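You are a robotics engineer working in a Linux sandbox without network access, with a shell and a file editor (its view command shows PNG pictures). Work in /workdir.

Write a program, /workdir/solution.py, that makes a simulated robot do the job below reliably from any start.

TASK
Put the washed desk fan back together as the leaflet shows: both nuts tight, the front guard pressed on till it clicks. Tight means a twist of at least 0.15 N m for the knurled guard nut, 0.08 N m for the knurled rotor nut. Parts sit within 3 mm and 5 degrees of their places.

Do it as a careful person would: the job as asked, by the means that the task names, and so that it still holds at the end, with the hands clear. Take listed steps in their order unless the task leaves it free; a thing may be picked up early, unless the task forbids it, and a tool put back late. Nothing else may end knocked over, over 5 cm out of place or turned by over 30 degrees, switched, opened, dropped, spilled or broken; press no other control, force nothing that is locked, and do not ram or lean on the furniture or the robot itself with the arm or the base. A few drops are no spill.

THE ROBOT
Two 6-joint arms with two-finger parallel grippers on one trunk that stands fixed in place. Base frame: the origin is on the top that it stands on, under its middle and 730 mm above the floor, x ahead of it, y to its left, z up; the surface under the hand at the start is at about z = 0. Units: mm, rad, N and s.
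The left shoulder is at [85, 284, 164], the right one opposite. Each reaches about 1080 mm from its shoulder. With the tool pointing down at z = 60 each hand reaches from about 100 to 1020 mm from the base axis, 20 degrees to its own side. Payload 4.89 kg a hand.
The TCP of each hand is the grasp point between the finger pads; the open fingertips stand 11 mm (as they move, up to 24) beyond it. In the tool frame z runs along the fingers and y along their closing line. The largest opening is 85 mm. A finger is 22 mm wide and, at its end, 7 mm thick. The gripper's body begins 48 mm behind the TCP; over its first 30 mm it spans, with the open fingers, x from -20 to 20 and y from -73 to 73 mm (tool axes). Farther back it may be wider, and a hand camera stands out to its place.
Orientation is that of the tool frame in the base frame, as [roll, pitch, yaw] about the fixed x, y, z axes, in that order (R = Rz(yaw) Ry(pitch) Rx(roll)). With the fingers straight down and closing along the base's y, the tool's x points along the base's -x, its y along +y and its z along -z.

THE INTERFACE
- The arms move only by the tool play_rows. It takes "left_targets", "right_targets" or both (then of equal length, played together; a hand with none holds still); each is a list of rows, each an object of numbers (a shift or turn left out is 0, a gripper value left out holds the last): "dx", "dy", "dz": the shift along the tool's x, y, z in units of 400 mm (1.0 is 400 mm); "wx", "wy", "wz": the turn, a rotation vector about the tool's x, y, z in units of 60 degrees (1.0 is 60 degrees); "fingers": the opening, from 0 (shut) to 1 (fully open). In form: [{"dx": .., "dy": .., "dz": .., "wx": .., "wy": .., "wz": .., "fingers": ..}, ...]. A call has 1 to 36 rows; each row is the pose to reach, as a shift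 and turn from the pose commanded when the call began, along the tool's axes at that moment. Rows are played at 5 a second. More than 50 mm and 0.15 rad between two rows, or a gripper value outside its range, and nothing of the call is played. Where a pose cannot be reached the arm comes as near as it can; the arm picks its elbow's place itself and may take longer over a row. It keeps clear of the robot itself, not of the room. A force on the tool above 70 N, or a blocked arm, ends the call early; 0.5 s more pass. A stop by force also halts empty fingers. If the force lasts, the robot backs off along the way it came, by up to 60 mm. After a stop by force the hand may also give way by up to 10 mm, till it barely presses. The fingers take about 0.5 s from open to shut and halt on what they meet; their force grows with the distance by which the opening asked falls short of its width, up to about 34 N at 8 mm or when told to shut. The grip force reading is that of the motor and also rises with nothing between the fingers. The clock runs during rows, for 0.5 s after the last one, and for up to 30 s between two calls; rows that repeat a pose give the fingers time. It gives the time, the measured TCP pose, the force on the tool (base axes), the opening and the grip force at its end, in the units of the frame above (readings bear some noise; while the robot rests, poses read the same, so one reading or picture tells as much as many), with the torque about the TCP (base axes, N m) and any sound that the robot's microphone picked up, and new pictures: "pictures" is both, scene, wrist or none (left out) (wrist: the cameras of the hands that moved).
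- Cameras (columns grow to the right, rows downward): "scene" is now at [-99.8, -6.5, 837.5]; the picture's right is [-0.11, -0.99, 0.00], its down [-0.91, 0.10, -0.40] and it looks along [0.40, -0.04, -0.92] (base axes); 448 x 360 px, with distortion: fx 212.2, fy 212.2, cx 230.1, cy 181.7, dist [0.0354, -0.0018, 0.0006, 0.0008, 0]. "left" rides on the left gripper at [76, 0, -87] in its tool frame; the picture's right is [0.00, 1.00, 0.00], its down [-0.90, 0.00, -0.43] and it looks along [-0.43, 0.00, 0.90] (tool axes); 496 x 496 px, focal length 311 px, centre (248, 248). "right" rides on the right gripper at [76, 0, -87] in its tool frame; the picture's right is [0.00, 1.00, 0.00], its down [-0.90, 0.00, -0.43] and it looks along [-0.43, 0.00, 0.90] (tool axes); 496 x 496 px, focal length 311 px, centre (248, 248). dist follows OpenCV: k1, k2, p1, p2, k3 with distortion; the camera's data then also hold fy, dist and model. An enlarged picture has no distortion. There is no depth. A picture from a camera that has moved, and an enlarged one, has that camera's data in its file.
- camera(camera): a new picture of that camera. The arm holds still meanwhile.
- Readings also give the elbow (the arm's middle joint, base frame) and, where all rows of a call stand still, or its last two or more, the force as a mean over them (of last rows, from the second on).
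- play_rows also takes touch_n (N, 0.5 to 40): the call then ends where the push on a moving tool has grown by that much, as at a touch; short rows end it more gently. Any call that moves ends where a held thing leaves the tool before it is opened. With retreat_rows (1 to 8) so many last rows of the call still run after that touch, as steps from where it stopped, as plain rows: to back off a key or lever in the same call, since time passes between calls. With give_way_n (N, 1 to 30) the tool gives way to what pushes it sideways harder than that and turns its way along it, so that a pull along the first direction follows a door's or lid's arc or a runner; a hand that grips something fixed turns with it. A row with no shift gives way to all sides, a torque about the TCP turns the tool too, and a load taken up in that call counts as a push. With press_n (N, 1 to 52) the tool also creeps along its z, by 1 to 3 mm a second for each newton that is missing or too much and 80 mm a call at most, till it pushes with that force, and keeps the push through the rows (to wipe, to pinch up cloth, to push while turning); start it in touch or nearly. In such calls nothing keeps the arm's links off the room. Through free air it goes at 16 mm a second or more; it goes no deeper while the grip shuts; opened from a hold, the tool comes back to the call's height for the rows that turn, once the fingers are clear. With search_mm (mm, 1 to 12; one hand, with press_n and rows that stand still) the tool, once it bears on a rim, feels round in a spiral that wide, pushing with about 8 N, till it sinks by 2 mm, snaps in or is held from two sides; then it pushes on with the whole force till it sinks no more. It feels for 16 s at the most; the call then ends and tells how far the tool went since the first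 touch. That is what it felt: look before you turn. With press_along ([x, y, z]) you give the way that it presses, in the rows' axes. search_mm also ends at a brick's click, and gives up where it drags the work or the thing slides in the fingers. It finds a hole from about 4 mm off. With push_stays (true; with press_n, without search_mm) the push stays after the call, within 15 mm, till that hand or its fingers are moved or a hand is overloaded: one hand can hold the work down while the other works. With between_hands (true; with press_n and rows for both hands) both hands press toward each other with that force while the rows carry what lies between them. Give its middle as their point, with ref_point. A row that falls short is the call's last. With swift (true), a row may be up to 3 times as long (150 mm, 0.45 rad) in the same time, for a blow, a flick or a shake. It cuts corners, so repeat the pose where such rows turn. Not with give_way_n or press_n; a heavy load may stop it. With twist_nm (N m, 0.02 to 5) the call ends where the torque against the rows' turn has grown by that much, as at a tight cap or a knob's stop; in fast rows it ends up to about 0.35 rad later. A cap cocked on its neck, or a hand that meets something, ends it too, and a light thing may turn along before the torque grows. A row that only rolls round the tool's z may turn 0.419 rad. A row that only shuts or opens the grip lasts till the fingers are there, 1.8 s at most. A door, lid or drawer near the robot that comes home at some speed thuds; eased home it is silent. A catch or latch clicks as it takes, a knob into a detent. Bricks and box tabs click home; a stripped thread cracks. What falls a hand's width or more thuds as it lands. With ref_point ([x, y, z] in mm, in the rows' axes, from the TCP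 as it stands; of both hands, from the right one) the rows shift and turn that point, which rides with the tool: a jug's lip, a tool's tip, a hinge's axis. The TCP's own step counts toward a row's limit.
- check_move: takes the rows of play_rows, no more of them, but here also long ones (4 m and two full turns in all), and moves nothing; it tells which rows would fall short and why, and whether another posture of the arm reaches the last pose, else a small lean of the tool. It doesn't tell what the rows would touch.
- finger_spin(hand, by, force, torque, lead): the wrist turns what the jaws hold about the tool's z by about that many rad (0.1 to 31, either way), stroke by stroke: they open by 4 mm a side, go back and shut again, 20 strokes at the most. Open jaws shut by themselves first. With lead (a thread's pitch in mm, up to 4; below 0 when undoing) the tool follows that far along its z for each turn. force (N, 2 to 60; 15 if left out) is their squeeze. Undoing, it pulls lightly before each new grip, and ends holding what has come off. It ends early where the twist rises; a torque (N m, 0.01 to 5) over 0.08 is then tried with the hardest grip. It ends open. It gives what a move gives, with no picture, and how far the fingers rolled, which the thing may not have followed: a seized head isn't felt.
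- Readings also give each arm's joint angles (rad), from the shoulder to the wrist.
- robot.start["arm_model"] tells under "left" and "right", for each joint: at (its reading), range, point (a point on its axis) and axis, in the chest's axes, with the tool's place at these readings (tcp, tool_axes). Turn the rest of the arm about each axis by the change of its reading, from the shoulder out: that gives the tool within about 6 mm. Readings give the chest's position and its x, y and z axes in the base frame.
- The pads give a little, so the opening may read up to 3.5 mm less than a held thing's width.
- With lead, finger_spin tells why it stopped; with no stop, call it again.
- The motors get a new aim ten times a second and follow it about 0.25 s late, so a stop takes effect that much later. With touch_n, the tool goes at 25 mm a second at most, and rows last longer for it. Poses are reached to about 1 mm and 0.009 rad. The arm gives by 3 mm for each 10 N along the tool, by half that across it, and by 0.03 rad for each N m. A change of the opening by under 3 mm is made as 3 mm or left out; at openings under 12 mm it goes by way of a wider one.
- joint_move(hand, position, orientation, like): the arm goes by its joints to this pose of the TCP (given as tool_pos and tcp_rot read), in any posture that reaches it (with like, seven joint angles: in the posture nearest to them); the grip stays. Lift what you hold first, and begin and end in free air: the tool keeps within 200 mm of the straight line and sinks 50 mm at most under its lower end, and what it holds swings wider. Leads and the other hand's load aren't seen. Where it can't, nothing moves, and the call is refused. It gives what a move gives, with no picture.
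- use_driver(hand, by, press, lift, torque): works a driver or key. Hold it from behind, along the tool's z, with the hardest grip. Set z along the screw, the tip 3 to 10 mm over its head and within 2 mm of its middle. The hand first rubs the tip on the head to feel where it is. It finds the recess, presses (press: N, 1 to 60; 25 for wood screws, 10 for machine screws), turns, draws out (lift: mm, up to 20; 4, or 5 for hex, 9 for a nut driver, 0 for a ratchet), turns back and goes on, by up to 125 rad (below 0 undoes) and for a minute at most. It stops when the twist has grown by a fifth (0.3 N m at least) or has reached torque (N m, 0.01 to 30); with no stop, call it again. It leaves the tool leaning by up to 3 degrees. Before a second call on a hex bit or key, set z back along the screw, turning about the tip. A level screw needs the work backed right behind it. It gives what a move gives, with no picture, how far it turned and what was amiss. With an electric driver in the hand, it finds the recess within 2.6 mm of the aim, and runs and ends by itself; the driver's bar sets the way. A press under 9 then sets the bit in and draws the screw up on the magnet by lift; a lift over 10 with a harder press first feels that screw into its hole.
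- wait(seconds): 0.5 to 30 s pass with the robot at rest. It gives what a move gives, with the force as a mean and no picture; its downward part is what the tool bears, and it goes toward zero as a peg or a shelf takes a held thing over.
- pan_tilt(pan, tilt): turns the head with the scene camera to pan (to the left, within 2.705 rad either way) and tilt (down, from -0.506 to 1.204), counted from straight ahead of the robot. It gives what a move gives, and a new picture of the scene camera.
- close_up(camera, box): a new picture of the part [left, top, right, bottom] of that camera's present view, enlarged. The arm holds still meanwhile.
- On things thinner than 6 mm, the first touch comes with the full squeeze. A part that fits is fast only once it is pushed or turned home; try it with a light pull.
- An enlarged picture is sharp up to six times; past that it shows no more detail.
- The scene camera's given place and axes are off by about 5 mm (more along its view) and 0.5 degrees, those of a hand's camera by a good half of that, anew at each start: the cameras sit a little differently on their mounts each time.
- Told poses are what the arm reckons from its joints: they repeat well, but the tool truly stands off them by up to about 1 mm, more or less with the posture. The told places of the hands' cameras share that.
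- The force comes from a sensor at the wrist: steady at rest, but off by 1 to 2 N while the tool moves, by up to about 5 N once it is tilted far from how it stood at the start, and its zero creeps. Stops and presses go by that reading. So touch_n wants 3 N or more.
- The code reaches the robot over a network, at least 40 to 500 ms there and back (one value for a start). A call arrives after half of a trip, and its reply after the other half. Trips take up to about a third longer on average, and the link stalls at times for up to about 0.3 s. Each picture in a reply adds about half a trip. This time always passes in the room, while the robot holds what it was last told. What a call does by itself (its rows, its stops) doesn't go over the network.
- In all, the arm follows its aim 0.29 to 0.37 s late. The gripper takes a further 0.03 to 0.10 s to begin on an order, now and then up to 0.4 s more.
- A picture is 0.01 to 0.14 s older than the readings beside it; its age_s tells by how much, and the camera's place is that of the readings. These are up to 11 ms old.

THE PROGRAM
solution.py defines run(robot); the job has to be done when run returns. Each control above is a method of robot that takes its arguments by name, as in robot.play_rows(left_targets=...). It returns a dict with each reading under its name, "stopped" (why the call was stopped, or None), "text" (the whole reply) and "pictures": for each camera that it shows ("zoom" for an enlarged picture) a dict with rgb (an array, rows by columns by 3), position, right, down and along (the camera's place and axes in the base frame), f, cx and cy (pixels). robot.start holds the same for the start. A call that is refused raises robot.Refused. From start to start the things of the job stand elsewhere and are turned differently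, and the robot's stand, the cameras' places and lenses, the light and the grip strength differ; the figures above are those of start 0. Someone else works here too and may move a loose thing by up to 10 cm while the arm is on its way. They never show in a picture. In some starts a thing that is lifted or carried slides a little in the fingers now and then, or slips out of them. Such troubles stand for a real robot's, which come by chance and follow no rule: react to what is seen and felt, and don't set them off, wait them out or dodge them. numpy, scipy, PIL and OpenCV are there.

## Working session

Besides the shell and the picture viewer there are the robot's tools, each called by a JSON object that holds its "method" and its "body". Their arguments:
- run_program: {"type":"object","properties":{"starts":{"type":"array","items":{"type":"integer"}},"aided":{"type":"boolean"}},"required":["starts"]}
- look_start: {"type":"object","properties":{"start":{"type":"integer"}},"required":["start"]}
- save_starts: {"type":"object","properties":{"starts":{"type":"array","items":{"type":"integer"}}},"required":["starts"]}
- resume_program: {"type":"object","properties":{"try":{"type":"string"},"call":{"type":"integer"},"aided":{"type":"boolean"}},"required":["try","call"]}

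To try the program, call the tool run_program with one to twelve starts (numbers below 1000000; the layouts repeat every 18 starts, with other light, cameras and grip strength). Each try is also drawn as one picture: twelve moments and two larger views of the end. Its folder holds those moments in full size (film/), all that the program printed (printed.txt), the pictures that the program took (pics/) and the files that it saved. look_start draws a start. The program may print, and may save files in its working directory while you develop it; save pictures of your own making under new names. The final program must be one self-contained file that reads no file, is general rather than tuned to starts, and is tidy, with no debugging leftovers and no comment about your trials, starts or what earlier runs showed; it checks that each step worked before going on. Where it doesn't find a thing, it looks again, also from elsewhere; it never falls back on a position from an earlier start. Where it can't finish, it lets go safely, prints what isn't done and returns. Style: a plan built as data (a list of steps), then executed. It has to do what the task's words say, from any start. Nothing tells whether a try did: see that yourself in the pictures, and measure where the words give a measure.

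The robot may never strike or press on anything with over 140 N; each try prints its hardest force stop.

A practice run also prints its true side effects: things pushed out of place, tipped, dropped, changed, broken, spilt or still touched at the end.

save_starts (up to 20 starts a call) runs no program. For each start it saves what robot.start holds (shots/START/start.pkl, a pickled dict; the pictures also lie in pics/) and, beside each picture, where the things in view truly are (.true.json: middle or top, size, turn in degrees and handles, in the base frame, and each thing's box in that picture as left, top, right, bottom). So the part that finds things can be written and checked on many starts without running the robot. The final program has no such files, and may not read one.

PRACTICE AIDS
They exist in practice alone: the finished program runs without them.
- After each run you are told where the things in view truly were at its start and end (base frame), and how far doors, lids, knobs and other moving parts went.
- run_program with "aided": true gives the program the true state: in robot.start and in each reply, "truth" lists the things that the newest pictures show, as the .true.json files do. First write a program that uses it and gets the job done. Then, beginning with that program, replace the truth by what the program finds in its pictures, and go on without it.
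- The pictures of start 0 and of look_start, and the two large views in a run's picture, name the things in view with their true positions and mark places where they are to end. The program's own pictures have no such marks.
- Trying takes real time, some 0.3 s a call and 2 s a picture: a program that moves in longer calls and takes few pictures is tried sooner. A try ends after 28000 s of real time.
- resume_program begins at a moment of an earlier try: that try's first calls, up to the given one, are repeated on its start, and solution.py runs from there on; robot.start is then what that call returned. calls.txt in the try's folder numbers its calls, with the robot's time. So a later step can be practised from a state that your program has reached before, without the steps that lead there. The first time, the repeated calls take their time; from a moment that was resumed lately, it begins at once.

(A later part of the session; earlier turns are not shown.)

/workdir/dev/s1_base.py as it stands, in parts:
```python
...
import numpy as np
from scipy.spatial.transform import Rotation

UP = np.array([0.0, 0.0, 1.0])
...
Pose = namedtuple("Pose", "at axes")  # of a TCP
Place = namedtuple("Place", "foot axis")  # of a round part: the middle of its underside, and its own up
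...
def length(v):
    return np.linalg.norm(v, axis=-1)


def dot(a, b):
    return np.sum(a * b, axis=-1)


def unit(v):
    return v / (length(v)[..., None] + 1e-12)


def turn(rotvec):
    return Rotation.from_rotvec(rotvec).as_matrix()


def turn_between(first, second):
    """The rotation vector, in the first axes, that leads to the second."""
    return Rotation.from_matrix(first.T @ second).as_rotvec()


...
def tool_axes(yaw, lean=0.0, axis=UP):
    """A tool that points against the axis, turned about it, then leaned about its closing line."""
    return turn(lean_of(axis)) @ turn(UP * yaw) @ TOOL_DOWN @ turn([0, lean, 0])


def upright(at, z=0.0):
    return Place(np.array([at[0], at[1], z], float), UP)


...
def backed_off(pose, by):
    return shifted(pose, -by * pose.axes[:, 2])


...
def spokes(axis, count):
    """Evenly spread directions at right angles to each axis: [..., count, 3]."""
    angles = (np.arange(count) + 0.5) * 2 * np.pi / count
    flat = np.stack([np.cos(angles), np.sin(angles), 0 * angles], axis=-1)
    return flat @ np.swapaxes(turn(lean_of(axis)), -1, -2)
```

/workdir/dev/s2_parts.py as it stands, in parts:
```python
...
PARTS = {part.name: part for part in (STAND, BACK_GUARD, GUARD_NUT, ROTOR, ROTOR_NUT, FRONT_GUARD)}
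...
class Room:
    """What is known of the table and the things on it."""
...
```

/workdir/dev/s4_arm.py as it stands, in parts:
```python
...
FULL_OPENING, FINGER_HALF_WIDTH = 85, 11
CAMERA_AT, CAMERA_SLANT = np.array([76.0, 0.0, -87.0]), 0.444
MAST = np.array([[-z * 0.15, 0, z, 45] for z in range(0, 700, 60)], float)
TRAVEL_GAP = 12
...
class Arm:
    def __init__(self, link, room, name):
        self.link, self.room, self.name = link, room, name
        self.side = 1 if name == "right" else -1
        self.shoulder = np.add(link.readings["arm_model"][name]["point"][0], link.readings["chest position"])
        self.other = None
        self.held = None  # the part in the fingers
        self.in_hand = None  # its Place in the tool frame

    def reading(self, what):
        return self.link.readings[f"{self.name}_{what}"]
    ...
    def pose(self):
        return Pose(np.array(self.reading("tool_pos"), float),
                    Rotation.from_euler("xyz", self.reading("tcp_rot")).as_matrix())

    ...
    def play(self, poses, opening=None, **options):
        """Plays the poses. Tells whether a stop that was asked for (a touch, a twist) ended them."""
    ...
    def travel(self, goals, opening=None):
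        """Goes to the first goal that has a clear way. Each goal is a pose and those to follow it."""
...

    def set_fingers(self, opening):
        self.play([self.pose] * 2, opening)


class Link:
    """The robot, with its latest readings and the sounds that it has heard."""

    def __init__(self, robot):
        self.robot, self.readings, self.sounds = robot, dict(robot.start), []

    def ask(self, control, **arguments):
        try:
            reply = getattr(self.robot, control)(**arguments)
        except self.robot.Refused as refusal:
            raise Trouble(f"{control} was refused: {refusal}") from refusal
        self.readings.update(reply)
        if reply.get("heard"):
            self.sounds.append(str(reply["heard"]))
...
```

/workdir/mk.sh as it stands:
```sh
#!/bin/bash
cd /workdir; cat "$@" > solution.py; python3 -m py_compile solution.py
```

```bash
cd /workdir; cat > dev/s3_sight.py <<'E'
# --------------------------------------------------------------------------------------------
# Sight: rough search by patches of colour, then a close fit to edges.
# --------------------------------------------------------------------------------------------

# A fitted place, and the share of the part's visible edges that lie where it puts them.
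Fit = namedtuple("Fit", "place support")
# How far a fit may stray from its first guess: along three axes (mm), and in tilt about them (rad).
ON_TABLE = (20, 20, 0.001, 1e-5, 1e-5, 1e-5)
ANYHOW = (10, 10, 10, 0.3, 0.3, 0.3)
IN_FINGERS = (5, 0.7, 5, 0.02, 0.2, 0.05)
MOUNT_SPREAD = (2.5, 2.5, 2.5, 0.005, 0.005, 0.005)
# The step across an edge, in each look, that counts as half sure.
EDGE_STEP = {"blue": 0.05, "red": 0.05, "dark": 0.05, "light": 0.04, "deep": 0.03, "any": 0.04}


def ramp(values, zero, one):
    return np.clip((values - zero) / (one - zero), 0, 1)


class View:
    """One picture, with the robot masked out and its colours taken relative to its own grey."""

    def __init__(self, picture, balls, distance, tool=np.eye(3), mount=np.zeros(6)):
        self.told_at = np.array(picture["position"], float)
        self.told_axes = np.array([picture[key] for key in ("right", "down", "along")], float)
        self.focal, self.middle = picture["f"], np.array([picture["cx"], picture["cy"]]) - 0.5
        self.tool, self.mount = tool, mount
        rgb = np.asarray(picture["rgb"], np.float32)
        self.free = np.ones(rgb.shape[:2], np.uint8)
        for ball in balls:
            self.hide_ball(ball)
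        mean = rgb.mean(axis=2)
        grey = (self.free > 0) & (np.ptp(rgb, axis=2) < 0.3 * mean) & (mean > 65)
        rgb = rgb / (np.median(rgb[grey], axis=0) if grey.sum() > 500 else 130.0)
        smooth = cv2.GaussianBlur(rgb.astype(np.float32), (0, 0), 0.8)
        red, green, blue = np.moveaxis(smooth, 2, 0)
        light = smooth.mean(axis=2)
        blueness, redness = (blue - red) / (blue + red + 0.1), (red - green) / (red + green + 0.1)
        pixels_per_mm = self.focal / distance
        shade = np.log(rgb.mean(axis=2) + 0.2).astype(np.float32)
        fine = cv2.GaussianBlur(shade, (0, 0), max(0.5, 0.4 * pixels_per_mm))
        ripple = np.abs(fine - cv2.GaussianBlur(shade, (0, 0), max(1.5, 2.5 * pixels_per_mm)))
        self.ripple = cv2.GaussianBlur(ripple, (0, 0), max(2.0, 3.5 * pixels_per_mm))
        is_blue = ramp(blueness, 0.1, 0.22)
        self.looks = {"blue": is_blue, "navy": is_blue * ramp(red, 0.6, 0.48), "red": ramp(redness, 0.12, 0.3),
                      "dark": ramp(smooth.max(axis=2), 0.66, 0.5), "wires": ramp(self.ripple, 0.015, 0.04),
                      "white": ramp(smooth.min(axis=2), 1.04, 1.2)}
        self.shades = {"blue": [blueness], "red": [redness], "dark": [-light], "light": [light],
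                       "deep": [-np.log(red + 0.2)], "any": [red, blue]}

    @property
    def at(self):
        return self.told_at + self.tool @ self.mount[:3]

    @property
    def axes(self):
        return self.told_axes @ turn(self.tool @ self.mount[3:]).T

    def project(self, points):
        local = (points - self.at) @ self.axes.T
        return self.middle + self.focal * local[..., :2] / np.maximum(local[..., 2:], 1e-3)

    def hide(self, points):
        points = points[(points - self.at) @ self.axes[2] > 10]
        if len(points) > 2:
            outline = cv2.convexHull(np.clip(self.project(points), -2e4, 2e4).round().astype(np.int32))
            cv2.fillConvexPoly(self.free, outline, 0)

    def hide_ball(self, ball):
        sight = ball[:3] - self.at
        if length(sight) > 1.5 * ball[3]:
            self.hide(ball[:3] + 1.1 * ball[3] * spokes(unit(sight), 12))

    def hide_leaflet(self, leaflet):
        profile = [(-3, 0), (LEAFLET_RIDGE, LEAFLET_HEIGHT), (LEAFLET_DEPTH, 0)]
        self.hide(leaflet.at + np.array([[back, side * (LEAFLET_WIDTH / 2 + 3), z]
                                         for back, z in profile for side in (-1, 1)]) @ leaflet.axes.T)

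    def read(self, image, pixels):
        flat = pixels.reshape(-1, 2)
        return map_coordinates(image, [flat[:, 1], flat[:, 0]], order=1, mode="constant").reshape(pixels.shape[:-1])

    def sees(self, pixels):
        size = np.array(self.free.shape[::-1])
        column, row = np.moveaxis(np.clip(pixels.round(), 0, size - 1).astype(int), -1, 0)
        return (self.free[row, column] > 0) & np.all((pixels > 0.5) & (pixels < size - 1.5), axis=-1)


def marks_of(part):
    return [(patch.look, patch.radius * spokes(UP, 8 if patch.radius < 15 else 16) + patch.z * UP, patch.share)
            for patch in part.patches]


def mismatch(views, marks, origins, frames):
    """How badly the marks (look, points, share) agree with the pictures, for each origin and frame."""
    errors = []
    for look, local, share in marks:
        points = origins[:, None] + local @ np.swapaxes(frames, -1, -2)
        total, count = np.zeros(len(origins)), np.zeros(len(origins))
        for view in views:
            pixels = view.project(points)
            seen = view.sees(pixels)
            total += (view.read(view.looks[look], pixels) * seen).sum(axis=1)
            count += seen.sum(axis=1)
        trust = np.minimum(count / (0.4 * len(local)), 1)
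        errors.append(trust * (total / np.maximum(count, 1) - share) ** 2 + (1 - trust) * 0.3)
    return np.sqrt(np.mean(errors, axis=0))


def climb(cost, guesses, spread, rounds=9):
    """Breeds ever closer guesses from the best ones. Gives the last of them, best first."""
    random = np.random.default_rng(0)
    for k in range(rounds + 1):
        best = guesses[np.argsort(cost(guesses))[:40]]
        young = np.repeat(best, 15, axis=0)
        guesses = np.concatenate([best, young + random.normal(size=young.shape) * spread * 0.75 ** k])
    return best


def grid(*axes):
    return np.stack(np.meshgrid(*axes, indexing="ij"), axis=-1).reshape(-1, len(axes)).astype(float)


def outline(edge, place, view):
    """Points of an edge that the camera can see, and the directions that lead off the part there."""
    radial = spokes(place.axis, int(np.clip(4 * edge.radius, 32, 96)))
    points = place.foot + edge.z * place.axis + edge.radius * radial
    sight = unit(view.at - points)
    face_seen, wall_seen = edge.faces * (sight @ place.axis) > 0, edge.wall * dot(radial, sight) > 0
    across = unit(np.cross(np.cross(place.axis, radial), sight))
    outward = np.where((face_seen & wall_seen)[:, None], edge.wall * radial,
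                       edge.wall * radial + edge.faces * place.axis)
    across *= np.sign(dot(across, outward))[:, None]
    shown = (face_seen != wall_seen) | (face_seen & edge.crease)
    return points[shown], across[shown]


def trace(edge, place, view, window):
    """Looks across an edge: its points, their directions, how far off it is seen, how surely, the pixel size."""
    points, across = outline(edge, place, view)
    pixel = length(place.foot + edge.z * place.axis - view.at) / view.focal
    window = max(window, 3 * pixel)
    steps = np.linspace(-window, window, 33)
    pixels = view.project(points[:, None] + steps[:, None] * across[:, None])
    seen = view.sees(pixels[:, 10:23:6]).all(axis=1)
    points, across, pixels = points[seen], across[seen], pixels[seen]
    half = int(np.clip(round(1.2 * pixel / (steps[1] - steps[0])), 1, 6))
    profiles = np.array([view.read(shade, pixels) for shade in view.shades[edge.look]])
    drops = profiles[..., :-2 * half] - profiles[..., 2 * half:]
    drop = np.maximum(drops[0], 0) if edge.look != "any" else np.sqrt(np.mean(drops ** 2, axis=0))
    drop *= view.sees(pixels[:, :-2 * half]) & view.sees(pixels[:, 2 * half:])
    steps = steps[half:-half]
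    sureness = drop / (drop + 3 * EDGE_STEP[edge.look])
    peak = np.argmax(sureness * np.exp(-0.5 * (steps / window) ** 2), axis=1)
    top = drop[np.arange(len(peak)), peak]
    near = np.abs(np.arange(len(steps)) - peak[:, None]) <= half + 1
    weights = np.maximum(drop - 0.5 * top[:, None], 0) * near + 1e-9
    offsets = weights @ steps / weights.sum(axis=1)
    return points, across, offsets, top ** 2 / (top ** 2 + EDGE_STEP[edge.look] ** 2), pixel


def fit_edges(views, edges, guess, spread=ON_TABLE, frame=np.eye(3), reach=6.0, mount=None):
    """Moves the guess till its edges lie on those seen. With `mount`, the camera's mounting moves too."""
    place, strayed = guess, np.zeros(12)
    stiffness = 1 / np.square([*spread, *(MOUNT_SPREAD if mount is not None else [1e-6] * 6)])
    if mount is not None:
        strayed[6:] = mount
    windows = [w for w in (12, 8, 6, 4, 4, 2.5, 2.5, 1.5, 1.5, 1.0, 1.0, 1.0) if w <= reach]
    for window in windows:
        normal, pull = np.diag(stiffness), -stiffness * strayed
        agreed = looked = 0
        for view, edge in product(views, edges):
            points, across, offsets, sureness, pixel = trace(edge, place, view, window)
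            slopes = np.hstack([across @ frame, np.cross(points - place.foot, across) @ frame,
                                -across @ view.tool, -np.cross(points - view.at, across) @ view.tool])
            weights = sureness / (1 + (offsets / max(0.25 * window, pixel)) ** 2) / (0.6 + 2 * pixel) ** 2
            normal += slopes.T @ (slopes * weights[:, None])
            pull += slopes.T @ (offsets * weights)
            agreed += np.sum(sureness * (np.abs(offsets) < max(0.55, pixel)))
            looked += len(points)
        change = np.linalg.solve(normal, pull)
        strayed += change
        place = Place(place.foot + frame @ change[:3], turn(frame @ change[3:6]) @ place.axis)
        if mount is not None:
            mount += change[6:]
    return Fit(place, agreed / max(looked, 30))


def spread_out(points, apart, count):
    """The first few of the points that do not crowd an earlier one."""
    kept = []
    while len(points) and len(kept) < count:
        kept.append(points[0])
        points = points[length(points[:, :3] - points[0, :3]) > apart]
    return kept


def find_on_table(views, part, around=None, within=0):
    """Where the part stands upright on the table, or None."""
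    step = 4 if part.radius < 30 else 6
    if around is None:
        spots = grid(np.arange(-60, 640, step), np.arange(-640, 700, step), [0])
    else:
        spots = grid(np.arange(-within, within + 1, step), np.arange(-within, within + 1, step), [0])
        spots[:, :2] += around[:2]
    marks, level = marks_of(part), np.eye(3)
    spots = spots[mismatch(views, marks[:1], spots, level) < 0.5]
    errors = mismatch(views, marks, spots, level)
    best, least = None, 0.3
    for spot in spread_out(spots[np.argsort(errors)][np.sort(errors) < 0.4], 15, 4):
        fit = fit_edges(views, part.edges, upright(spot))
        error = mismatch(views, marks, fit.place.foot[None], level)[0] + 0.5 * max(0.0, 0.6 - fit.support)
        if error < least:
            best, least = fit, error
    return best


def find_leaflet(views):
    """The leaflet's Pose: a busy, white-edged sheet that slopes up from the bare table."""
    slope = unit(np.array([LEAFLET_RIDGE, 0.0, LEAFLET_HEIGHT]))
    half, along = LEAFLET_WIDTH / 2, np.linspace(-1, 1, 15)

    def on_sheet(sides, ups):
        return np.array([up * slope + [0, side, 0] for side, up in product(sides, ups)])

    rising = np.linspace(10, 200, 10)
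    marks = [("white", on_sheet(along * (half - 8), [4]), 1),
             ("white", grid([-6], along * (half - 8), [0]), 0),
             ("wires", on_sheet(along * (half - 30), [45, 100, 190]), 1),
             ("wires", grid([-22], along * half, [0]), 0)]
    for side in (-1, 1):
        marks += [("white", on_sheet([side * (half - 5)], rising), 1),
                  ("wires", on_sheet([side * (half + 22)], rising), 0),
                  ("white", on_sheet(side * (half + np.array([6, 12, 20])), [4, 12, 20]), 0)]

    def cost(guesses):
        return mismatch(views, marks, guesses * [1, 1, 0], turn(guesses * UP))

    guesses = grid(np.arange(260, 640, 10), np.arange(-300, 500, 25), np.arange(-0.3, 0.31, 0.05))
    best = climb(cost, guesses, np.array([5, 12, 0.03]))[:1]
    return Pose(best[0] * [1, 1, 0], turn(best[0] * UP)) if cost(best)[0] < 0.5 else None


def find_left_wall(view, beyond):
    """The first long, straight border of the table left of `beyond`, or the end of what is seen of it."""
    sides = np.arange(beyond, beyond + 400, 2.0)
    pixels = view.project(grid(np.arange(60, 340, 8), sides, [0]).reshape(-1, len(sides), 3))
    light = view.read(view.shades["light"][0], pixels)
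    steps = np.where(view.sees(pixels[:, 3:]) & view.sees(pixels[:, :-3]), np.abs(light[:, 3:] - light[:, :-3]), 1)
    return sides[np.argmax(np.percentile(steps, 25, axis=0) > 0.06)]


E
sed -i 's/^from scipy.spatial.transform/from scipy.ndimage import map_coordinates\nfrom scipy.spatial.transform/' dev/s1_base.py
cat > dev/off.py <<'E'
import pickle,glob,time,sys,os
exec(''.join(open(f'/workdir/dev/{f}.py').read() for f in ('s1_base','s2_parts','s3_sight','s4_arm')))
np.set_printoptions(precision=2,suppress=True,linewidth=200)
TN={'desk fan stand':'stand','white back guard':'back guard','knurled guard nut':'guard nut','fan rotor':'rotor','knurled rotor nut':'rotor nut','blue front guard':'front guard','leaflet':'leaflet'}
class Rb: pass
_r=Rb(); _r.start=pickle.load(open('/workdir/shots/0/start.pkl','rb'))
LK=Link(_r); ROOM=Room(); ARMS={n:Arm(LK,ROOM,n) for n in('left','right')}; ARMS['left'].other=ARMS['right']; ARMS['right'].other=ARMS['left']
def mkview(entry,key,distance,mount=None):
    n,name,k,r=entry; LK.readings.update(r)
    cam=k.get('camera',key) if key=='zoom' else key
    balls=np.concatenate([ARMS['left'].balls(),ARMS['right'].balls(),MAST])
    v=View(r['pictures'][key],balls,distance,*(() if cam=='scene' else (ARMS[cam].pose.axes,np.zeros(6) if mount is None else mount)))
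    v.rgb=r['pictures'][key]['rgb']; v.cam=cam; v.n=n
    return v
def tplace(t):
    p=np.array(t['centre'][:2]+[t['foot_top_z'][0]],float)
    if t['name']=='fan rotor': a=np.radians(t['yaw']); p[:2]+=-6.7*np.array([np.cos(a),np.sin(a)])+0.*np.array([-np.sin(a),np.cos(a)])
    return Place(p,UP)
def draw(v,items=(),mask=True):
    im=np.array(v.rgb).copy()
    if mask: im[v.free==0]=(im[v.free==0]*.6+[60,0,60]).astype(np.uint8)
    for edges,place in items:
        for e in edges:
            P,N=outline(e,place,v)
            for u in v.project(P): cv2.circle(im,tuple(int(round(x*4)) for x in np.clip(u,-1e4,1e4)),3,(0,255,0),-1,cv2.LINE_AA,2)
    return im
def sheet(ims,cols,out='/workdir/pics/a.png',scale=1):
    h=max(i.shape[0] for i in ims); w=max(i.shape[1] for i in ims); M=np.zeros((h*((len(ims)+cols-1)//cols),w*cols,3),np.uint8)
    for k,i in enumerate(ims): M[k//cols*h:k//cols*h+i.shape[0],k%cols*w:k%cols*w+i.shape[1]]=i if i.ndim==3 else (np.clip(i,0,1)*255)[...,None]
    cv2.imwrite(out,cv2.resize(M[...,::-1],None,fx=scale,fy=scale,interpolation=cv2.INTER_AREA))
E
cat > /tmp/t.py <<'E'
exec(open('/workdir/dev/off.py').read())
for d in sorted(glob.glob('runs/01[56]_*')):
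    L=pickle.load(open(d+'/log.pkl','rb')); T={}
    for x in L:
        for t in x[3].get('truth',[]):
            if t['name'] in TN: T[TN[t['name']]]=t
    V=[mkview(x,k,460 if k!='zoom' else 900) for x in L for k in x[3].get('pictures',{}) if k!='scene']
    t0=time.time(); lf=find_leaflet(V); t=T['leaflet']; a=np.radians(t['yaw']+90)
    f=np.array(t['centre'][:2])-96.5*np.array([np.cos(a),np.sin(a)])
    s=f"{d[-2:]} leaf {None if lf is None else (lf.at[:2]-f).round(0)} {None if lf is None else round(np.degrees(turn_between(np.eye(3),lf.axes)[2]-a),1)} {time.time()-t0:.1f}s wall {find_left_wall(V[0],500)}"
    if lf is not None:
        for v in V: v.hide_leaflet(lf)
    F=[]
    for n,p in PARTS.items():
        fit=find_on_table(V,p); tp=tplace(T[n]); e=mismatch(V,marks_of(p),tp.foot[None],np.eye(3))[0]
        s+=f" | {n[:7]} "+(f"MISS {e:.2f} {fit_edges(V,p.edges,tp).support:.2f}" if fit is None else f"{length(fit.place.foot-tp.foot):.1f} {e:.2f} {fit.support:.2f}")
        if fit: F.append((p.edges,fit.place))
    print(s,f'{time.time()-t0:.1f}s')
    if d.endswith(sys.argv[1]): sheet([draw(v,F) for v in V[:4]]+[v.looks['wires'] for v in V[:4]],4)
E
python3 /tmp/t.py 28
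```

```text
18 leaf [11. -5.] -0.1 1.4s wall 626.0 | stand 7.3 0.05 0.46 | back gu 5.8 0.13 0.57 | guard n MISS 0.40 0.65 | rotor 6.1 0.04 0.59 | rotor n 1.1 0.03 0.54 | front g 5.7 0.01 0.69 5.3s
19 leaf [15.  6.] -1.1 1.5s wall 670.0 | stand 6.4 0.03 0.41 | back gu 9.9 0.09 0.57 | guard n MISS 0.41 0.69 | rotor 13.0 0.19 0.39 | rotor n 1.6 0.03 0.86 | front g 7.4 0.04 0.73 5.6s
20 leaf [11. -0.] -2.1 1.5s wall 626.0 | stand 5.1 0.05 0.40 | back gu 7.7 0.15 0.51 | guard n MISS 0.40 0.68 | rotor 7.2 0.06 0.61 | rotor n 2.5 0.06 0.57 | front g 6.9 0.04 0.57 5.6s
21 leaf [10. -4.] -2.0 1.5s wall 574.0 | stand 4.1 0.05 0.59 | back gu 6.0 0.12 0.40 | guard n MISS 0.44 0.37 | rotor 1.5 0.05 0.76 | rotor n 4.2 0.14 0.54 | front g 0.2 0.00 0.47 5.3s
22 leaf [ 4. -1.] -1.9 1.3s wall 520.0 | stand 7.2 0.04 0.56 | back gu 3.6 0.03 0.33 | guard n MISS 0.42 0.48 | rotor 1.1 0.03 0.87 | rotor n 9.3 0.11 0.65 | front g 5.6 0.08 0.50 5.0s
23 leaf [-1. -5.] -0.3 1.4s wall 670.0 | stand MISS 0.38 0.29 | back gu 7.2 0.08 0.38 | guard n MISS 0.43 0.39 | rotor 12.6 0.16 0.70 | rotor n 4.7 0.16 0.50 | front g 6.0 0.05 0.51 5.2s
24 leaf [ 4. -1.] -0.4 1.4s wall 522.0 | stand 1.5 0.03 0.57 | back gu 1.3 0.12 0.56 | guard n MISS 0.41 0.51 | rotor 3.2 0.02 0.63 | rotor n 1.7 0.00 0.61 | front g 1.9 0.00 0.82 5.1s
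25 leaf [ 4. -8.] 0.9 1.4s wall 670.0 | stand 8.6 0.08 0.53 | back gu 4.3 0.12 0.34 | guard n MISS 0.40 0.67 | rotor 7.8 0.03 0.62 | rotor n 13.0 0.17 0.41 | front g 8.6 0.00 0.63 5.1s
26 leaf [ 5. -3.] 1.7 1.4s wall 672.0 | stand 2.6 0.04 0.37 | back gu 3.1 0.10 0.60 | guard n MISS 0.40 0.64 | rotor 2.5 0.05 0.61 | rotor n 2.3 0.00 0.92 | front g 9.3 0.01 0.66 5.2s
27 leaf [10. -5.] 1.9 1.4s wall 580.0 | stand 3.1 0.03 0.54 | back gu 2.9 0.10 0.49 | guard n MISS 0.40 0.52 | rotor 2.5 0.02 0.78 | rotor n 0.9 0.00 0.62 | front g 1.9 0.02 0.54 5.1s
28 leaf [7. 2.] -0.5 1.5s wall 574.0 | stand 2.8 0.03 0.65 | back gu 3.3 0.12 0.51 | guard n MISS 0.42 0.61 | rotor 3.3 0.04 0.57 | rotor n 2.1 0.01 0.63 | front g 2.7 0.02 0.61 5.4s
29 leaf [11. -7.] -0.3 1.4s wall 624.0 | stand 6.1 0.09 0.63 | back gu 5.7 0.10 0.66 | guard n MISS 0.41 0.64 | rotor 4.5 0.05 0.83 | rotor n 5.4 0.04 0.69 | front g 4.5 0.01 0.73 5.2s
30 leaf [ 8. -3.] -0.1 1.4s wall 630.0 | stand 2.8 0.02 0.57 | back gu 2.0 0.10 0.56 | guard n MISS 0.41 0.50 | rotor 0.8 0.04 0.62 | rotor n 1.4 0.01 0.83 | front g 1.8 0.01 0.64 5.3s
31 leaf [-1. -9.] 0.4 1.4s wall 622.0 | stand 8.6 0.05 0.40 | back gu 9.2 0.08 0.36 | guard n MISS 0.43 0.39 | rotor 7.2 0.07 0.71 | rotor n 14.9 0.20 0.45 | front g 7.5 0.04 0.52 5.4s
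32 leaf [ 2. -2.] 0.2 1.4s wall 670.0 | stand MISS 0.30 0.40 | back gu 4.8 0.07 0.54 | guard n MISS 0.40 0.68 | rotor 14.5 0.13 0.66 | rotor n 3.7 0.00 0.76 | front g 8.1 0.09 0.61 5.4s
33 leaf [14. -3.] 2.3 1.4s wall 578.0 | stand 3.5 0.04 0.53 | back gu 4.7 0.10 0.53 | guard n MISS 0.41 0.68 | rotor 2.9 0.01 0.82 | rotor n 2.2 0.01 0.59 | front g 3.4 0.03 0.63 5.3s
34 leaf [ 7. -6.] 2.2 1.4s wall 574.0 | stand 1.6 0.04 0.54 | back gu 2.7 0.10 0.70 | guard n MISS 0.40 0.62 | rotor 0.4 0.03 0.50 | rotor n 2.8 0.00 0.86 | front g 1.6 0.01 0.64 5.2s
35 leaf [26.  1.] 1.9 1.4s wall 576.0 | stand 15.4 0.05 0.57 | back gu 13.4 0.12 0.58 | guard n MISS 0.41 0.38 | rotor 21.4 0.05 0.59 | rotor n 14.4 0.08 0.64 | front g 17.9 0.11 0.70 5.0s
```

View /workdir/pics/a.png

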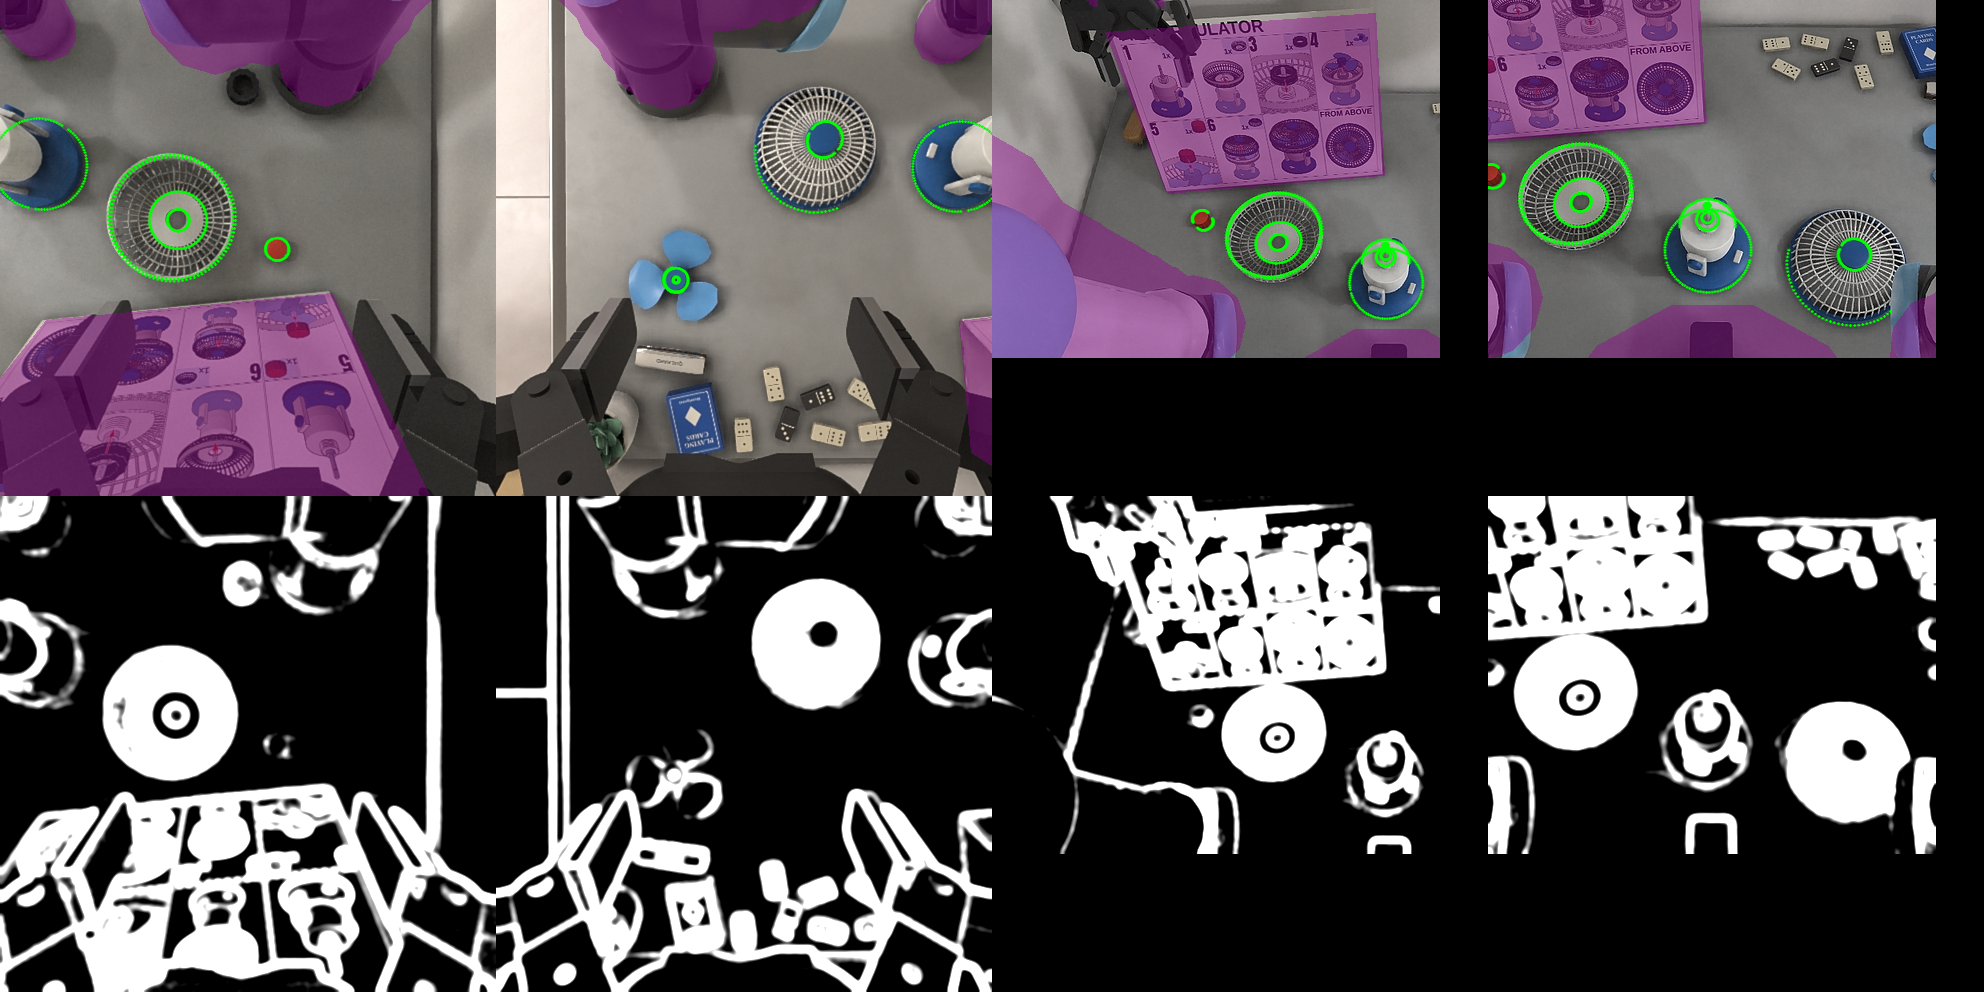

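```bash
cd /workdir; python3 - <<'E'
s=open('dev/s4_arm.py').read()
s=s.replace("""        self.in_hand = None  # its Place in the tool frame
""","""        self.in_hand = None  # its Place in the tool frame
        self.mount = np.zeros(6)  # how far the camera sits off its told place and axes
""")
s=s.replace("""    def set_fingers(self, opening):
        self.play([self.pose] * 2, opening)
""","""    def set_fingers(self, opening):
        self.play([self.pose] * 2, opening)

    def look(self, point, half=None):
        \"\"\"A View from the hand's camera: whole, or enlarged to `half` mm each way round the point.\"\"\"
        at, axes = self.pose
        sight = ((point - at) @ axes - CAMERA_AT) @ turn([0, -CAMERA_SLANT, 0])
        reach = max(CAMERA_FOCAL * (half or np.inf) / max(sight[2], 1), CAMERA_MIDDLE / 6)
        if reach < CAMERA_MIDDLE - 10:
            middle = CAMERA_MIDDLE + CAMERA_FOCAL * np.array([sight[1], -sight[0]]) / sight[2]
            middle = np.clip(middle, reach + 1, 2 * CAMERA_MIDDLE - reach - 1).round()
            box = [int(value) for value in (*(middle - int(reach)), *(middle + int(reach)))]
            picture = self.link.ask("close_up", camera=self.name, box=box)["pictures"]["zoom"]
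        else:
            picture = self.link.ask("camera", camera=self.name)["pictures"][self.name]
        return View(picture, np.concatenate([self.balls(), self.other.balls(), MAST]), length(sight), axes, self.mount)
""")
s=s.replace("""CAMERA_AT, CAMERA_SLANT = np.array([76.0, 0.0, -87.0]), 0.444
MAST = np.array([[-z * 0.15, 0, z, 45] for z in range(0, 700, 60)], float)""","""CAMERA_AT, CAMERA_SLANT, CAMERA_FOCAL, CAMERA_MIDDLE = np.array([76.0, 0.0, -87.0]), 0.444, 311, 248
MAST = np.array([[-z * 0.15, 0, z, 45] for z in range(0, 500, 50)], float)""")
open('dev/s4_arm.py','w').write(s)
s=open('dev/off.py').read()
s+='''
def load(d):
    L=pickle.load(open(d+'/log.pkl','rb')); acc={}; out=[]
    for n,name,k,r in L:
        acc.update({a:b for a,b in r.items() if a not in('pictures','truth')}); r=dict(acc,**r); out.append((n,name,k,r))
    return out
def truth(entry): return {TN[t['name']]:t for t in entry[3].get('truth',[]) if t['name'] in TN}
'''
open('dev/off.py','w').write(s)
E
cat > dev/rec.py <<'E'


# ---- DEV ----
import pickle
np.set_printoptions(precision=2,suppress=True,linewidth=200)
TN={'desk fan stand':'stand','white back guard':'back guard','knurled guard nut':'guard nut','fan rotor':'rotor','knurled rotor nut':'rotor nut','blue front guard':'front guard'}
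class Rec:
    def __init__(s,robot):
        s.r=robot; s.start=robot.start; s.Refused=robot.Refused; s.log=[]; s.T={}; s.tag=None; s.note(robot.start)
    def note(s,r):
        for t in r.get('truth',[]):
            if t['name'] in TN: s.T[TN[t['name']]]=t
    def __getattr__(s,name):
        def f(**k):
            r=getattr(s.r,name)(**k); s.note(r); s.log.append((len(s.log)+1,name,dict(k,tag=s.tag),r)); return r
        return f
    def place(s,n):
        t=s.T[n]; p=np.array(t['centre'][:2]+[t['foot_top_z'][0]],float)
        if n=='rotor': a=np.radians(t['yaw']); p[:2]+=-6.7*np.array([np.cos(a),np.sin(a)])
        return Place(p,UP)
    def save(s): pickle.dump(s.log,open('log.pkl','wb'))
E
cat > dev/e15.py <<'E'
def run(robot):
    rec=Rec(robot); link=Link(rec); room=Room(); A={n:Arm(link,room,n) for n in('left','right')}; A['left'].other=A['right']; A['right'].other=A['left']
    HOME={'left':Pose(np.array([370,310,440.]),tool_axes(0,.25)),'right':Pose(np.array([370,-250,440.]),tool_axes(0,.25))}
    try:
        for n in A: A[n].travel([[HOME[n]]],85)
        rec.tag='survey'
        V=[A[n].look(np.array([400,HOME[n].at[1],0])) for n in A]
        room.leaflet=find_leaflet(V); room.left_wall=find_left_wall(V[0],500); print(room.leaflet.at,room.left_wall)
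        for h,names in (('left',('stand','back guard','guard nut','rotor nut')),('right',('stand','rotor','front guard'))):
            arm=A[h]
            for n in names:
                part=PARTS[n]
                for k,(yaw,lean) in enumerate(((0,-.35),(-2.2,0),(-.75,0),(.75,0),(2.2,0),(1.2,-.35))):
                    for m in rec.T: room.places[m]=rec.place(m)
                    P=room.places[n].foot; top=P+UP*part.height; R=tool_axes(yaw+(-.5 if h=='left' else .5)*(n=='stand'),lean)
                    try: arm.travel([[backed_off(Pose(top,R),d)] for d in ((40,70) if n!='back guard' else (70,100))])
                    except Trouble as e: print(h,n,k,e); continue
                    rec.tag=(n,k)
                    if n=='stand': arm.look(P+UP*70,105); arm.look(P+UP*140,30)
                    elif n=='front guard': arm.look(P+UP*30); arm.look(P+UP*52,35)
                    elif n=='rotor': arm.look(P+UP*20,30)
                    else: arm.look(P+UP*part.height/2,part.radius*1.25+8)
            arm.travel([[HOME[h]]])
    finally: rec.save()
E
./mk.sh dev/s1_base.py dev/s2_parts.py dev/s3_sight.py dev/s4_arm.py dev/rec.py dev/e15.py
```

```text
(no output)
```

{"method": "run_program", "body": {"starts": [23,30,31,35], "aided": true}}

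```text
start 23: the program ran to its end; ended at 195 s after 150 calls; force stops 0; side effects: none; picture: runs/022_start23/film.png
truly, at the start (base frame, mm): desk fan stand middle [470.0, -84.0, 83.0], turned -178.0 degrees; white back guard middle [318.0, 296.0, 20.0], turned -79.0 degrees; fan rotor middle [396.0, -298.0, 13.0], turned -72.0 degrees; knurled guard nut middle [297.0, 460.0, 7.0], turned -88.0 degrees; knurled rotor nut middle [390.0, 429.0, 10.0], turned 9.0 degrees; blue front guard middle [234.0, -63.0, 30.0], turned -72.0 degrees; leaflet middle [543.0, 344.0, 133.0], turned -88.0 degrees; domino middle [580.0, -165.0, 4.0], turned 10.0 degrees; domino middle [600.0, -100.0, 4.0], turned -69.0 degrees; domino middle [640.0, -145.0, 4.0], turned -20.0 degrees; harmonica middle [540.0, -315.0, 11.0], turned -98.0 degrees; domino middle [655.0, -210.0, 4.0], turned 5.0 degrees; pack of cards middle [630.0, -280.0, 10.0], turned -78.0 degrees; domino middle [655.0, -85.0, 4.0], turned -104.0 degrees; domino middle [595.0, -30.0, 4.0], turned -122.0 degrees; succulent middle [625.0, -400.0, 53.0], turned -90.0 degrees
truly, at the end (base frame, mm): desk fan stand middle [470.0, -84.0, 83.0], turned -178.0 degrees; white back guard middle [318.0, 296.0, 20.0], turned -79.0 degrees; fan rotor middle [396.0, -298.0, 13.0], turned -72.0 degrees; knurled guard nut middle [297.0, 460.0, 7.0], turned -88.0 degrees; knurled rotor nut middle [390.0, 429.0, 10.0], turned 9.0 degrees; blue front guard middle [234.0, -63.0, 30.0], turned -72.0 degrees; leaflet middle [543.0, 344.0, 133.0], turned -88.0 degrees
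[445.54 337.19   0.  ] 672.0
left stand 5 the left arm has no clear way
left guard nut 0 the left arm has no clear way
left guard nut 1 the left arm has no clear way
left guard nut 5 the left arm has no clear way
left rotor nut 0 the left arm has no clear way
left rotor nut 1 the left arm has no clear way

start 30: the program ran to its end; ended at 168 s after 150 calls; force stops 0; side effects: none; picture: runs/022_start30/film.png
truly, at the start (base frame, mm): desk fan stand middle [355.0, 61.0, 83.0], turned -106.0 degrees; white back guard middle [257.0, 256.0, 20.0], turned -91.0 degrees; fan rotor middle [290.0, -368.0, 13.0], turned 136.0 degrees; knurled guard nut middle [268.0, 391.0, 7.0], turned -62.0 degrees; knurled rotor nut middle [379.0, 419.0, 10.0], turned -68.0 degrees; blue front guard middle [300.0, -139.0, 30.0], turned -85.0 degrees; domino middle [580.0, -215.0, 4.0], turned 10.0 degrees; domino middle [640.0, -195.0, 4.0], turned -20.0 degrees; domino middle [600.0, -150.0, 4.0], turned -69.0 degrees; domino middle [655.0, -260.0, 4.0], turned 5.0 degrees; domino middle [655.0, -135.0, 4.0], turned -104.0 degrees; pack of cards middle [630.0, -330.0, 10.0], turned -78.0 degrees; domino middle [595.0, -80.0, 4.0], turned -122.0 degrees; leaflet middle [566.0, 242.0, 133.0], turned -89.0 degrees; harmonica middle [540.0, -365.0, 11.0], turned -98.0 degrees; domino middle [650.0, -65.0, 4.0], turned -82.0 degrees
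truly, at the end (base frame, mm): desk fan stand middle [355.0, 61.0, 83.0], turned -106.0 degrees; white back guard middle [341.0, 219.0, 20.0], turned -91.0 degrees; fan rotor middle [290.0, -368.0, 13.0], turned 136.0 degrees; knurled guard nut middle [268.0, 391.0, 7.0], turned -62.0 degrees; knurled rotor nut middle [379.0, 419.0, 10.0], turned -68.0 degrees; blue front guard middle [300.0, -139.0, 30.0], turned -85.0 degrees; leaflet middle [566.0, 242.0, 133.0], turned -89.0 degrees
[472.37 240.61   0.  ] 630.0
left guard nut 0 the left arm has no clear way
left guard nut 1 the left arm has no clear way
left guard nut 3 the left arm has no clear way
left guard nut 4 the left arm has no clear way
left guard nut 5 the left arm has no clear way
left rotor nut 0 the left arm has no clear way
right rotor 0 the right arm has no clear way
right rotor 1 the right arm has no clear way
right rotor 5 the right arm has no clear way

start 31: the program ran to its end; ended at 188 s after 159 calls; force stops 0; side effects: none; picture: runs/022_start31/film.png
truly, at the start (base frame, mm): desk fan stand middle [315.0, 53.0, 83.0], turned -79.0 degrees; white back guard middle [234.0, 263.0, 20.0], turned -94.0 degrees; fan rotor middle [314.0, -345.0, 13.0], turned -113.0 degrees; knurled guard nut middle [302.0, 404.0, 7.0], turned 165.0 degrees; knurled rotor nut middle [392.0, 419.0, 10.0], turned -78.0 degrees; blue front guard middle [279.0, -136.0, 30.0], turned -1.0 degrees; leaflet middle [529.0, 274.0, 133.0], turned -90.0 degrees; domino middle [600.0, -150.0, 4.0], turned -69.0 degrees; domino middle [595.0, -80.0, 4.0], turned -122.0 degrees; domino middle [580.0, -215.0, 4.0], turned 10.0 degrees; domino middle [640.0, -195.0, 4.0], turned -20.0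 degrees; domino middle [655.0, -135.0, 4.0], turned -104.0 degrees; domino middle [650.0, -65.0, 4.0], turned -82.0 degrees; domino middle [655.0, -260.0, 4.0], turned 5.0 degrees; nail brush middle [595.0, 555.0, 17.0], turned -10.0 degrees; pack of cards middle [630.0, -330.0, 10.0], turned -78.0 degrees
truly, at the end (base frame, mm): desk fan stand middle [315.0, 53.0, 83.0], turned -79.0 degrees; white back guard middle [234.0, 263.0, 20.0], turned -94.0 degrees; fan rotor middle [314.0, -345.0, 13.0], turned -113.0 degrees; knurled guard nut middle [302.0, 404.0, 7.0], turned 165.0 degrees; knurled rotor nut middle [392.0, 419.0, 10.0], turned -78.0 degrees; blue front guard middle [279.0, -136.0, 30.0], turned -1.0 degrees; leaflet middle [529.0, 274.0, 133.0], turned -90.0 degrees
[431.26 274.28   0.  ] 622.0
left back guard 0 the left arm has no clear way
left guard nut 0 the left arm has no clear way
left guard nut 1 the left arm has no clear way
left guard nut 5 the left arm has no clear way
left rotor nut 0 the left arm has no clear way
left rotor nut 1 the left arm has no clear way
right rotor 0 the right arm has no clear way
right rotor 1 the right arm has no clear way

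start 35: the program ran to its end; ended at 244 s after 151 calls; force stops 0; side effects: none; picture: runs/022_start35/film.png
truly, at the start (base frame, mm): desk fan stand middle [368.0, -11.0, 83.0], turned 144.0 degrees; white back guard middle [360.0, 199.0, 20.0], turned -82.0 degrees; fan rotor middle [442.0, -453.0, 13.0], turned -55.0 degrees; knurled guard nut middle [255.0, 343.0, 7.0], turned -66.0 degrees; knurled rotor nut middle [417.0, 358.0, 10.0], turned -48.0 degrees; blue front guard middle [440.0, -237.0, 30.0], turned 86.0 degrees; leaflet middle [613.0, 140.0, 133.0], turned -90.0 degrees; domino middle [630.0, -265.0, 4.0], turned 10.0 degrees; domino middle [650.0, -200.0, 4.0], turned -69.0 degrees; domino middle [645.0, -130.0, 4.0], turned -122.0 degrees; domino middle [690.0, -245.0, 4.0], turned -20.0 degrees; domino middle [705.0, -185.0, 4.0], turned -104.0 degrees; harmonica middle [590.0, -415.0, 11.0], turned -98.0 degrees; domino middle [705.0, -310.0, 4.0], turned 5.0 degrees; domino middle [700.0, -115.0, 4.0], turned -82.0 degrees; pack of cards middle [680.0, -380.0, 10.0], turned -78.0 degrees
truly, at the end (base frame, mm): desk fan stand middle [368.0, -11.0, 83.0], turned 144.0 degrees; white back guard middle [360.0, 199.0, 20.0], turned -82.0 degrees; fan rotor middle [442.0, -453.0, 13.0], turned -55.0 degrees; knurled guard nut middle [255.0, 343.0, 7.0], turned -66.0 degrees; knurled rotor nut middle [417.0, 358.0, 10.0], turned -48.0 degrees; blue front guard middle [440.0, -237.0, 30.0], turned 86.0 degrees
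[521.3  138.62   0.  ] 576.0
left guard nut 0 the left arm has no clear way
left guard nut 1 the left arm has no clear way
left guard nut 3 the left arm has no clear way
left guard nut 4 the left arm has no clear way
```

```bash
cd /workdir; cat > dev/ba.py <<'E'
exec(open('/workdir/dev/off.py').read())
def groups(pattern):
    G=[]
    for d in sorted(glob.glob(pattern)):
        L=load(d); M={h:np.zeros(6) for h in('left','right')}; cur={}
        for e in L:
            tag=e[2].get('tag')
            if not e[3].get('pictures') or not isinstance(tag,tuple): continue
            key=list(e[3]['pictures'])[0]; h=e[2]['camera']; t=truth(e).get(tag[0])
            if t is None: continue
            tp=tplace(t); v=mkview(e,key,200,M[h]); v.k=tag[1]
            k=(h,tag[0],tuple(np.round(tp.foot/20)))
            if k not in cur: cur[k]=dict(run=d[-2:],hand=h,name=tag[0],true=tp,place=tp,views=[],mount=M[h]); G.append(cur[k])
            cur[k]['views'].append(v)
    return G
E
cat > /tmp/t.py <<'E'
exec(open('/workdir/dev/ba.py').read())
G=groups('runs/022_*'); ims=[]
for g in G:
    p=PARTS[g['name']]
    if g['name']=='stand':
        f=fit_edges(g['views'],p.edges,g['place'],mount=g['mount']); f=fit_edges(g['views'],p.edges,f.place,mount=g['mount'],reach=2.5); print(g['run'],g['hand'],g['mount'][:3],np.degrees(g['mount'][3:]))
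    f=fit_edges(g['views'],p.edges,g['place']); g['place']=f.place
    S=[fit_edges([v],p.edges,f.place,reach=2.5) for v in g['views']]
    print('  ',g['name'],(f.place.foot-g['true'].foot)[:2],round(f.support,2),'single',np.array([length(s.place.foot-f.place.foot) for s in S]))
    if g['run']=='23' and (g['hand']=='left' or g['name']!='stand'): ims+=[draw(v,[(p.edges,f.place)]) for v in (g['views'][2:4] if len(g['views'])>3 else g['views'][:2])]
sheet(ims,4)
E
python3 /tmp/t.py
```

```text
23 left [-2.07 -0.37 -0.43] [-0.15 -0.04 -0.11]
   stand [-1.12 -0.5 ] 0.67 single [0.2  0.36 0.12 0.06 0.28 0.17 0.11 0.06 0.03 0.08]
   back guard [-0.47 -0.75] 0.59 single [0.05 0.45 0.38 0.33 0.05 0.34]
   guard nut [ 0.04 -1.26] 0.47 single [0.51 0.36 0.73]
   rotor nut [-0.38 -0.3 ] 0.39 single [0.51 0.14 0.52 0.28]
23 right [-0.25  0.15  2.1 ] [-0.41 -0.22  0.1 ]
   stand [ 1.34 -0.92] 0.69 single [0.73 0.68 0.05 0.12 0.11 0.07 0.49 0.45 0.3  0.18 0.37 0.19]
   rotor [ 1.64 -0.52] 0.83 single [0.9  0.27 0.23 0.13 0.22 0.33]
   front guard [ 0.7  -1.05] 0.47 single [0.66 0.68 1.65 1.88 0.91 1.02 0.74 0.9  1.44 1.71 0.39 0.72]
30 left [1.1  0.15 2.24] [ 0.14 -0.2  -0.09]
   stand [-0.12  0.16] 0.68 single [0.39 0.21 0.1  0.2  0.17 0.11 0.04 0.09 0.18 0.16 0.15 0.21]
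   back guard [0.12 0.02] 0.68 single [0.]
   back guard [-0.04 -0.61] 0.65 single [0.7  0.13 0.34 0.15 0.28]
   guard nut [-0.79  0.25] 0.55 single [0.]
   rotor nut [-0.65  0.08] 0.41 single [0.2  0.05 0.07 0.09 0.31]
30 right [ 1.17 -1.94 -3.56] [-0.16  0.11  0.03]
   stand [0.77 0.5 ] 0.65 single [0.56 0.45 0.16 0.08 0.27 0.32 0.19 0.32 0.09 0.15 0.43 0.25]
   rotor [ 0.47 -0.65] 0.85 single [0.03 0.15 0.14]
   front guard [-0.11 -0.11] 0.44 single [0.6  1.17 1.89 1.97 1.52 1.51 0.39 0.55 1.15 1.44 0.36 1.1 ]
31 left [-0.33  2.23 -3.02] [-0.16 -0.17  0.07]
   stand [-0.09  0.59] 0.67 single [0.08 0.1  0.17 0.07 0.11 0.07 0.16 0.13 0.11 0.26 0.09 0.07]
   back guard [-0.02  0.08] 0.63 single [0.24 0.25 0.26 0.13 0.14]
   guard nut [0.22 0.75] 0.47 single [0.45 0.23 0.25]
   rotor nut [-0.73  0.5 ] 0.41 single [0.02 0.27 0.12 0.35]
31 right [ 2.3  -3.9  -2.04] [-0.06 -0.28  0.15]
   stand [-0.51 -0.82] 0.68 single [0.5  0.28 0.03 0.18 0.12 0.13 0.14 0.09 0.11 0.18 0.43 0.15]
   rotor [ 0.43 -0.42] 0.83 single [0.1  0.08 0.35 0.29]
   front guard [-1.24 -0.92] 0.45 single [0.34 1.05 1.92 1.9  1.27 1.33 0.25 0.46 1.47 1.77 0.4  0.95]
35 left [-2.47 -0.98  2.25] [-0.35 -0.29  0.27]
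   stand [-0.63 -0.35] 0.65 single [0.21 0.15 0.09 0.15 0.19 0.08 0.3  0.39 0.12 0.03 0.35 0.24]
   back guard [-0.38 -0.44] 0.63 single [0.11 0.18 0.18 0.2  0.24 0.11]
   guard nut [0.16 0.26] 0.58 single [0.12 0.09]
   rotor nut [-0.15 -0.37] 0.41 single [0.17 0.07 0.24 0.19 0.2  0.16]
35 right [-1.   -0.01  2.96] [-0.37 -0.11  0.33]
   stand [-0.34 -0.02] 0.68 single [0.27 0.23 0.03 0.18 0.2  0.26 0.12 0.1  0.03 0.14 0.48 0.41]
   rotor [-0.37  0.66] 0.89 single [0.11 0.11 0.15 0.18 0.22 0.34]
   front guard [-0.37  0.17] 0.44 single [0.37 1.08 1.91 1.95 1.45 1.48 0.37 0.66 1.33 1.57 0.52 0.91]
```

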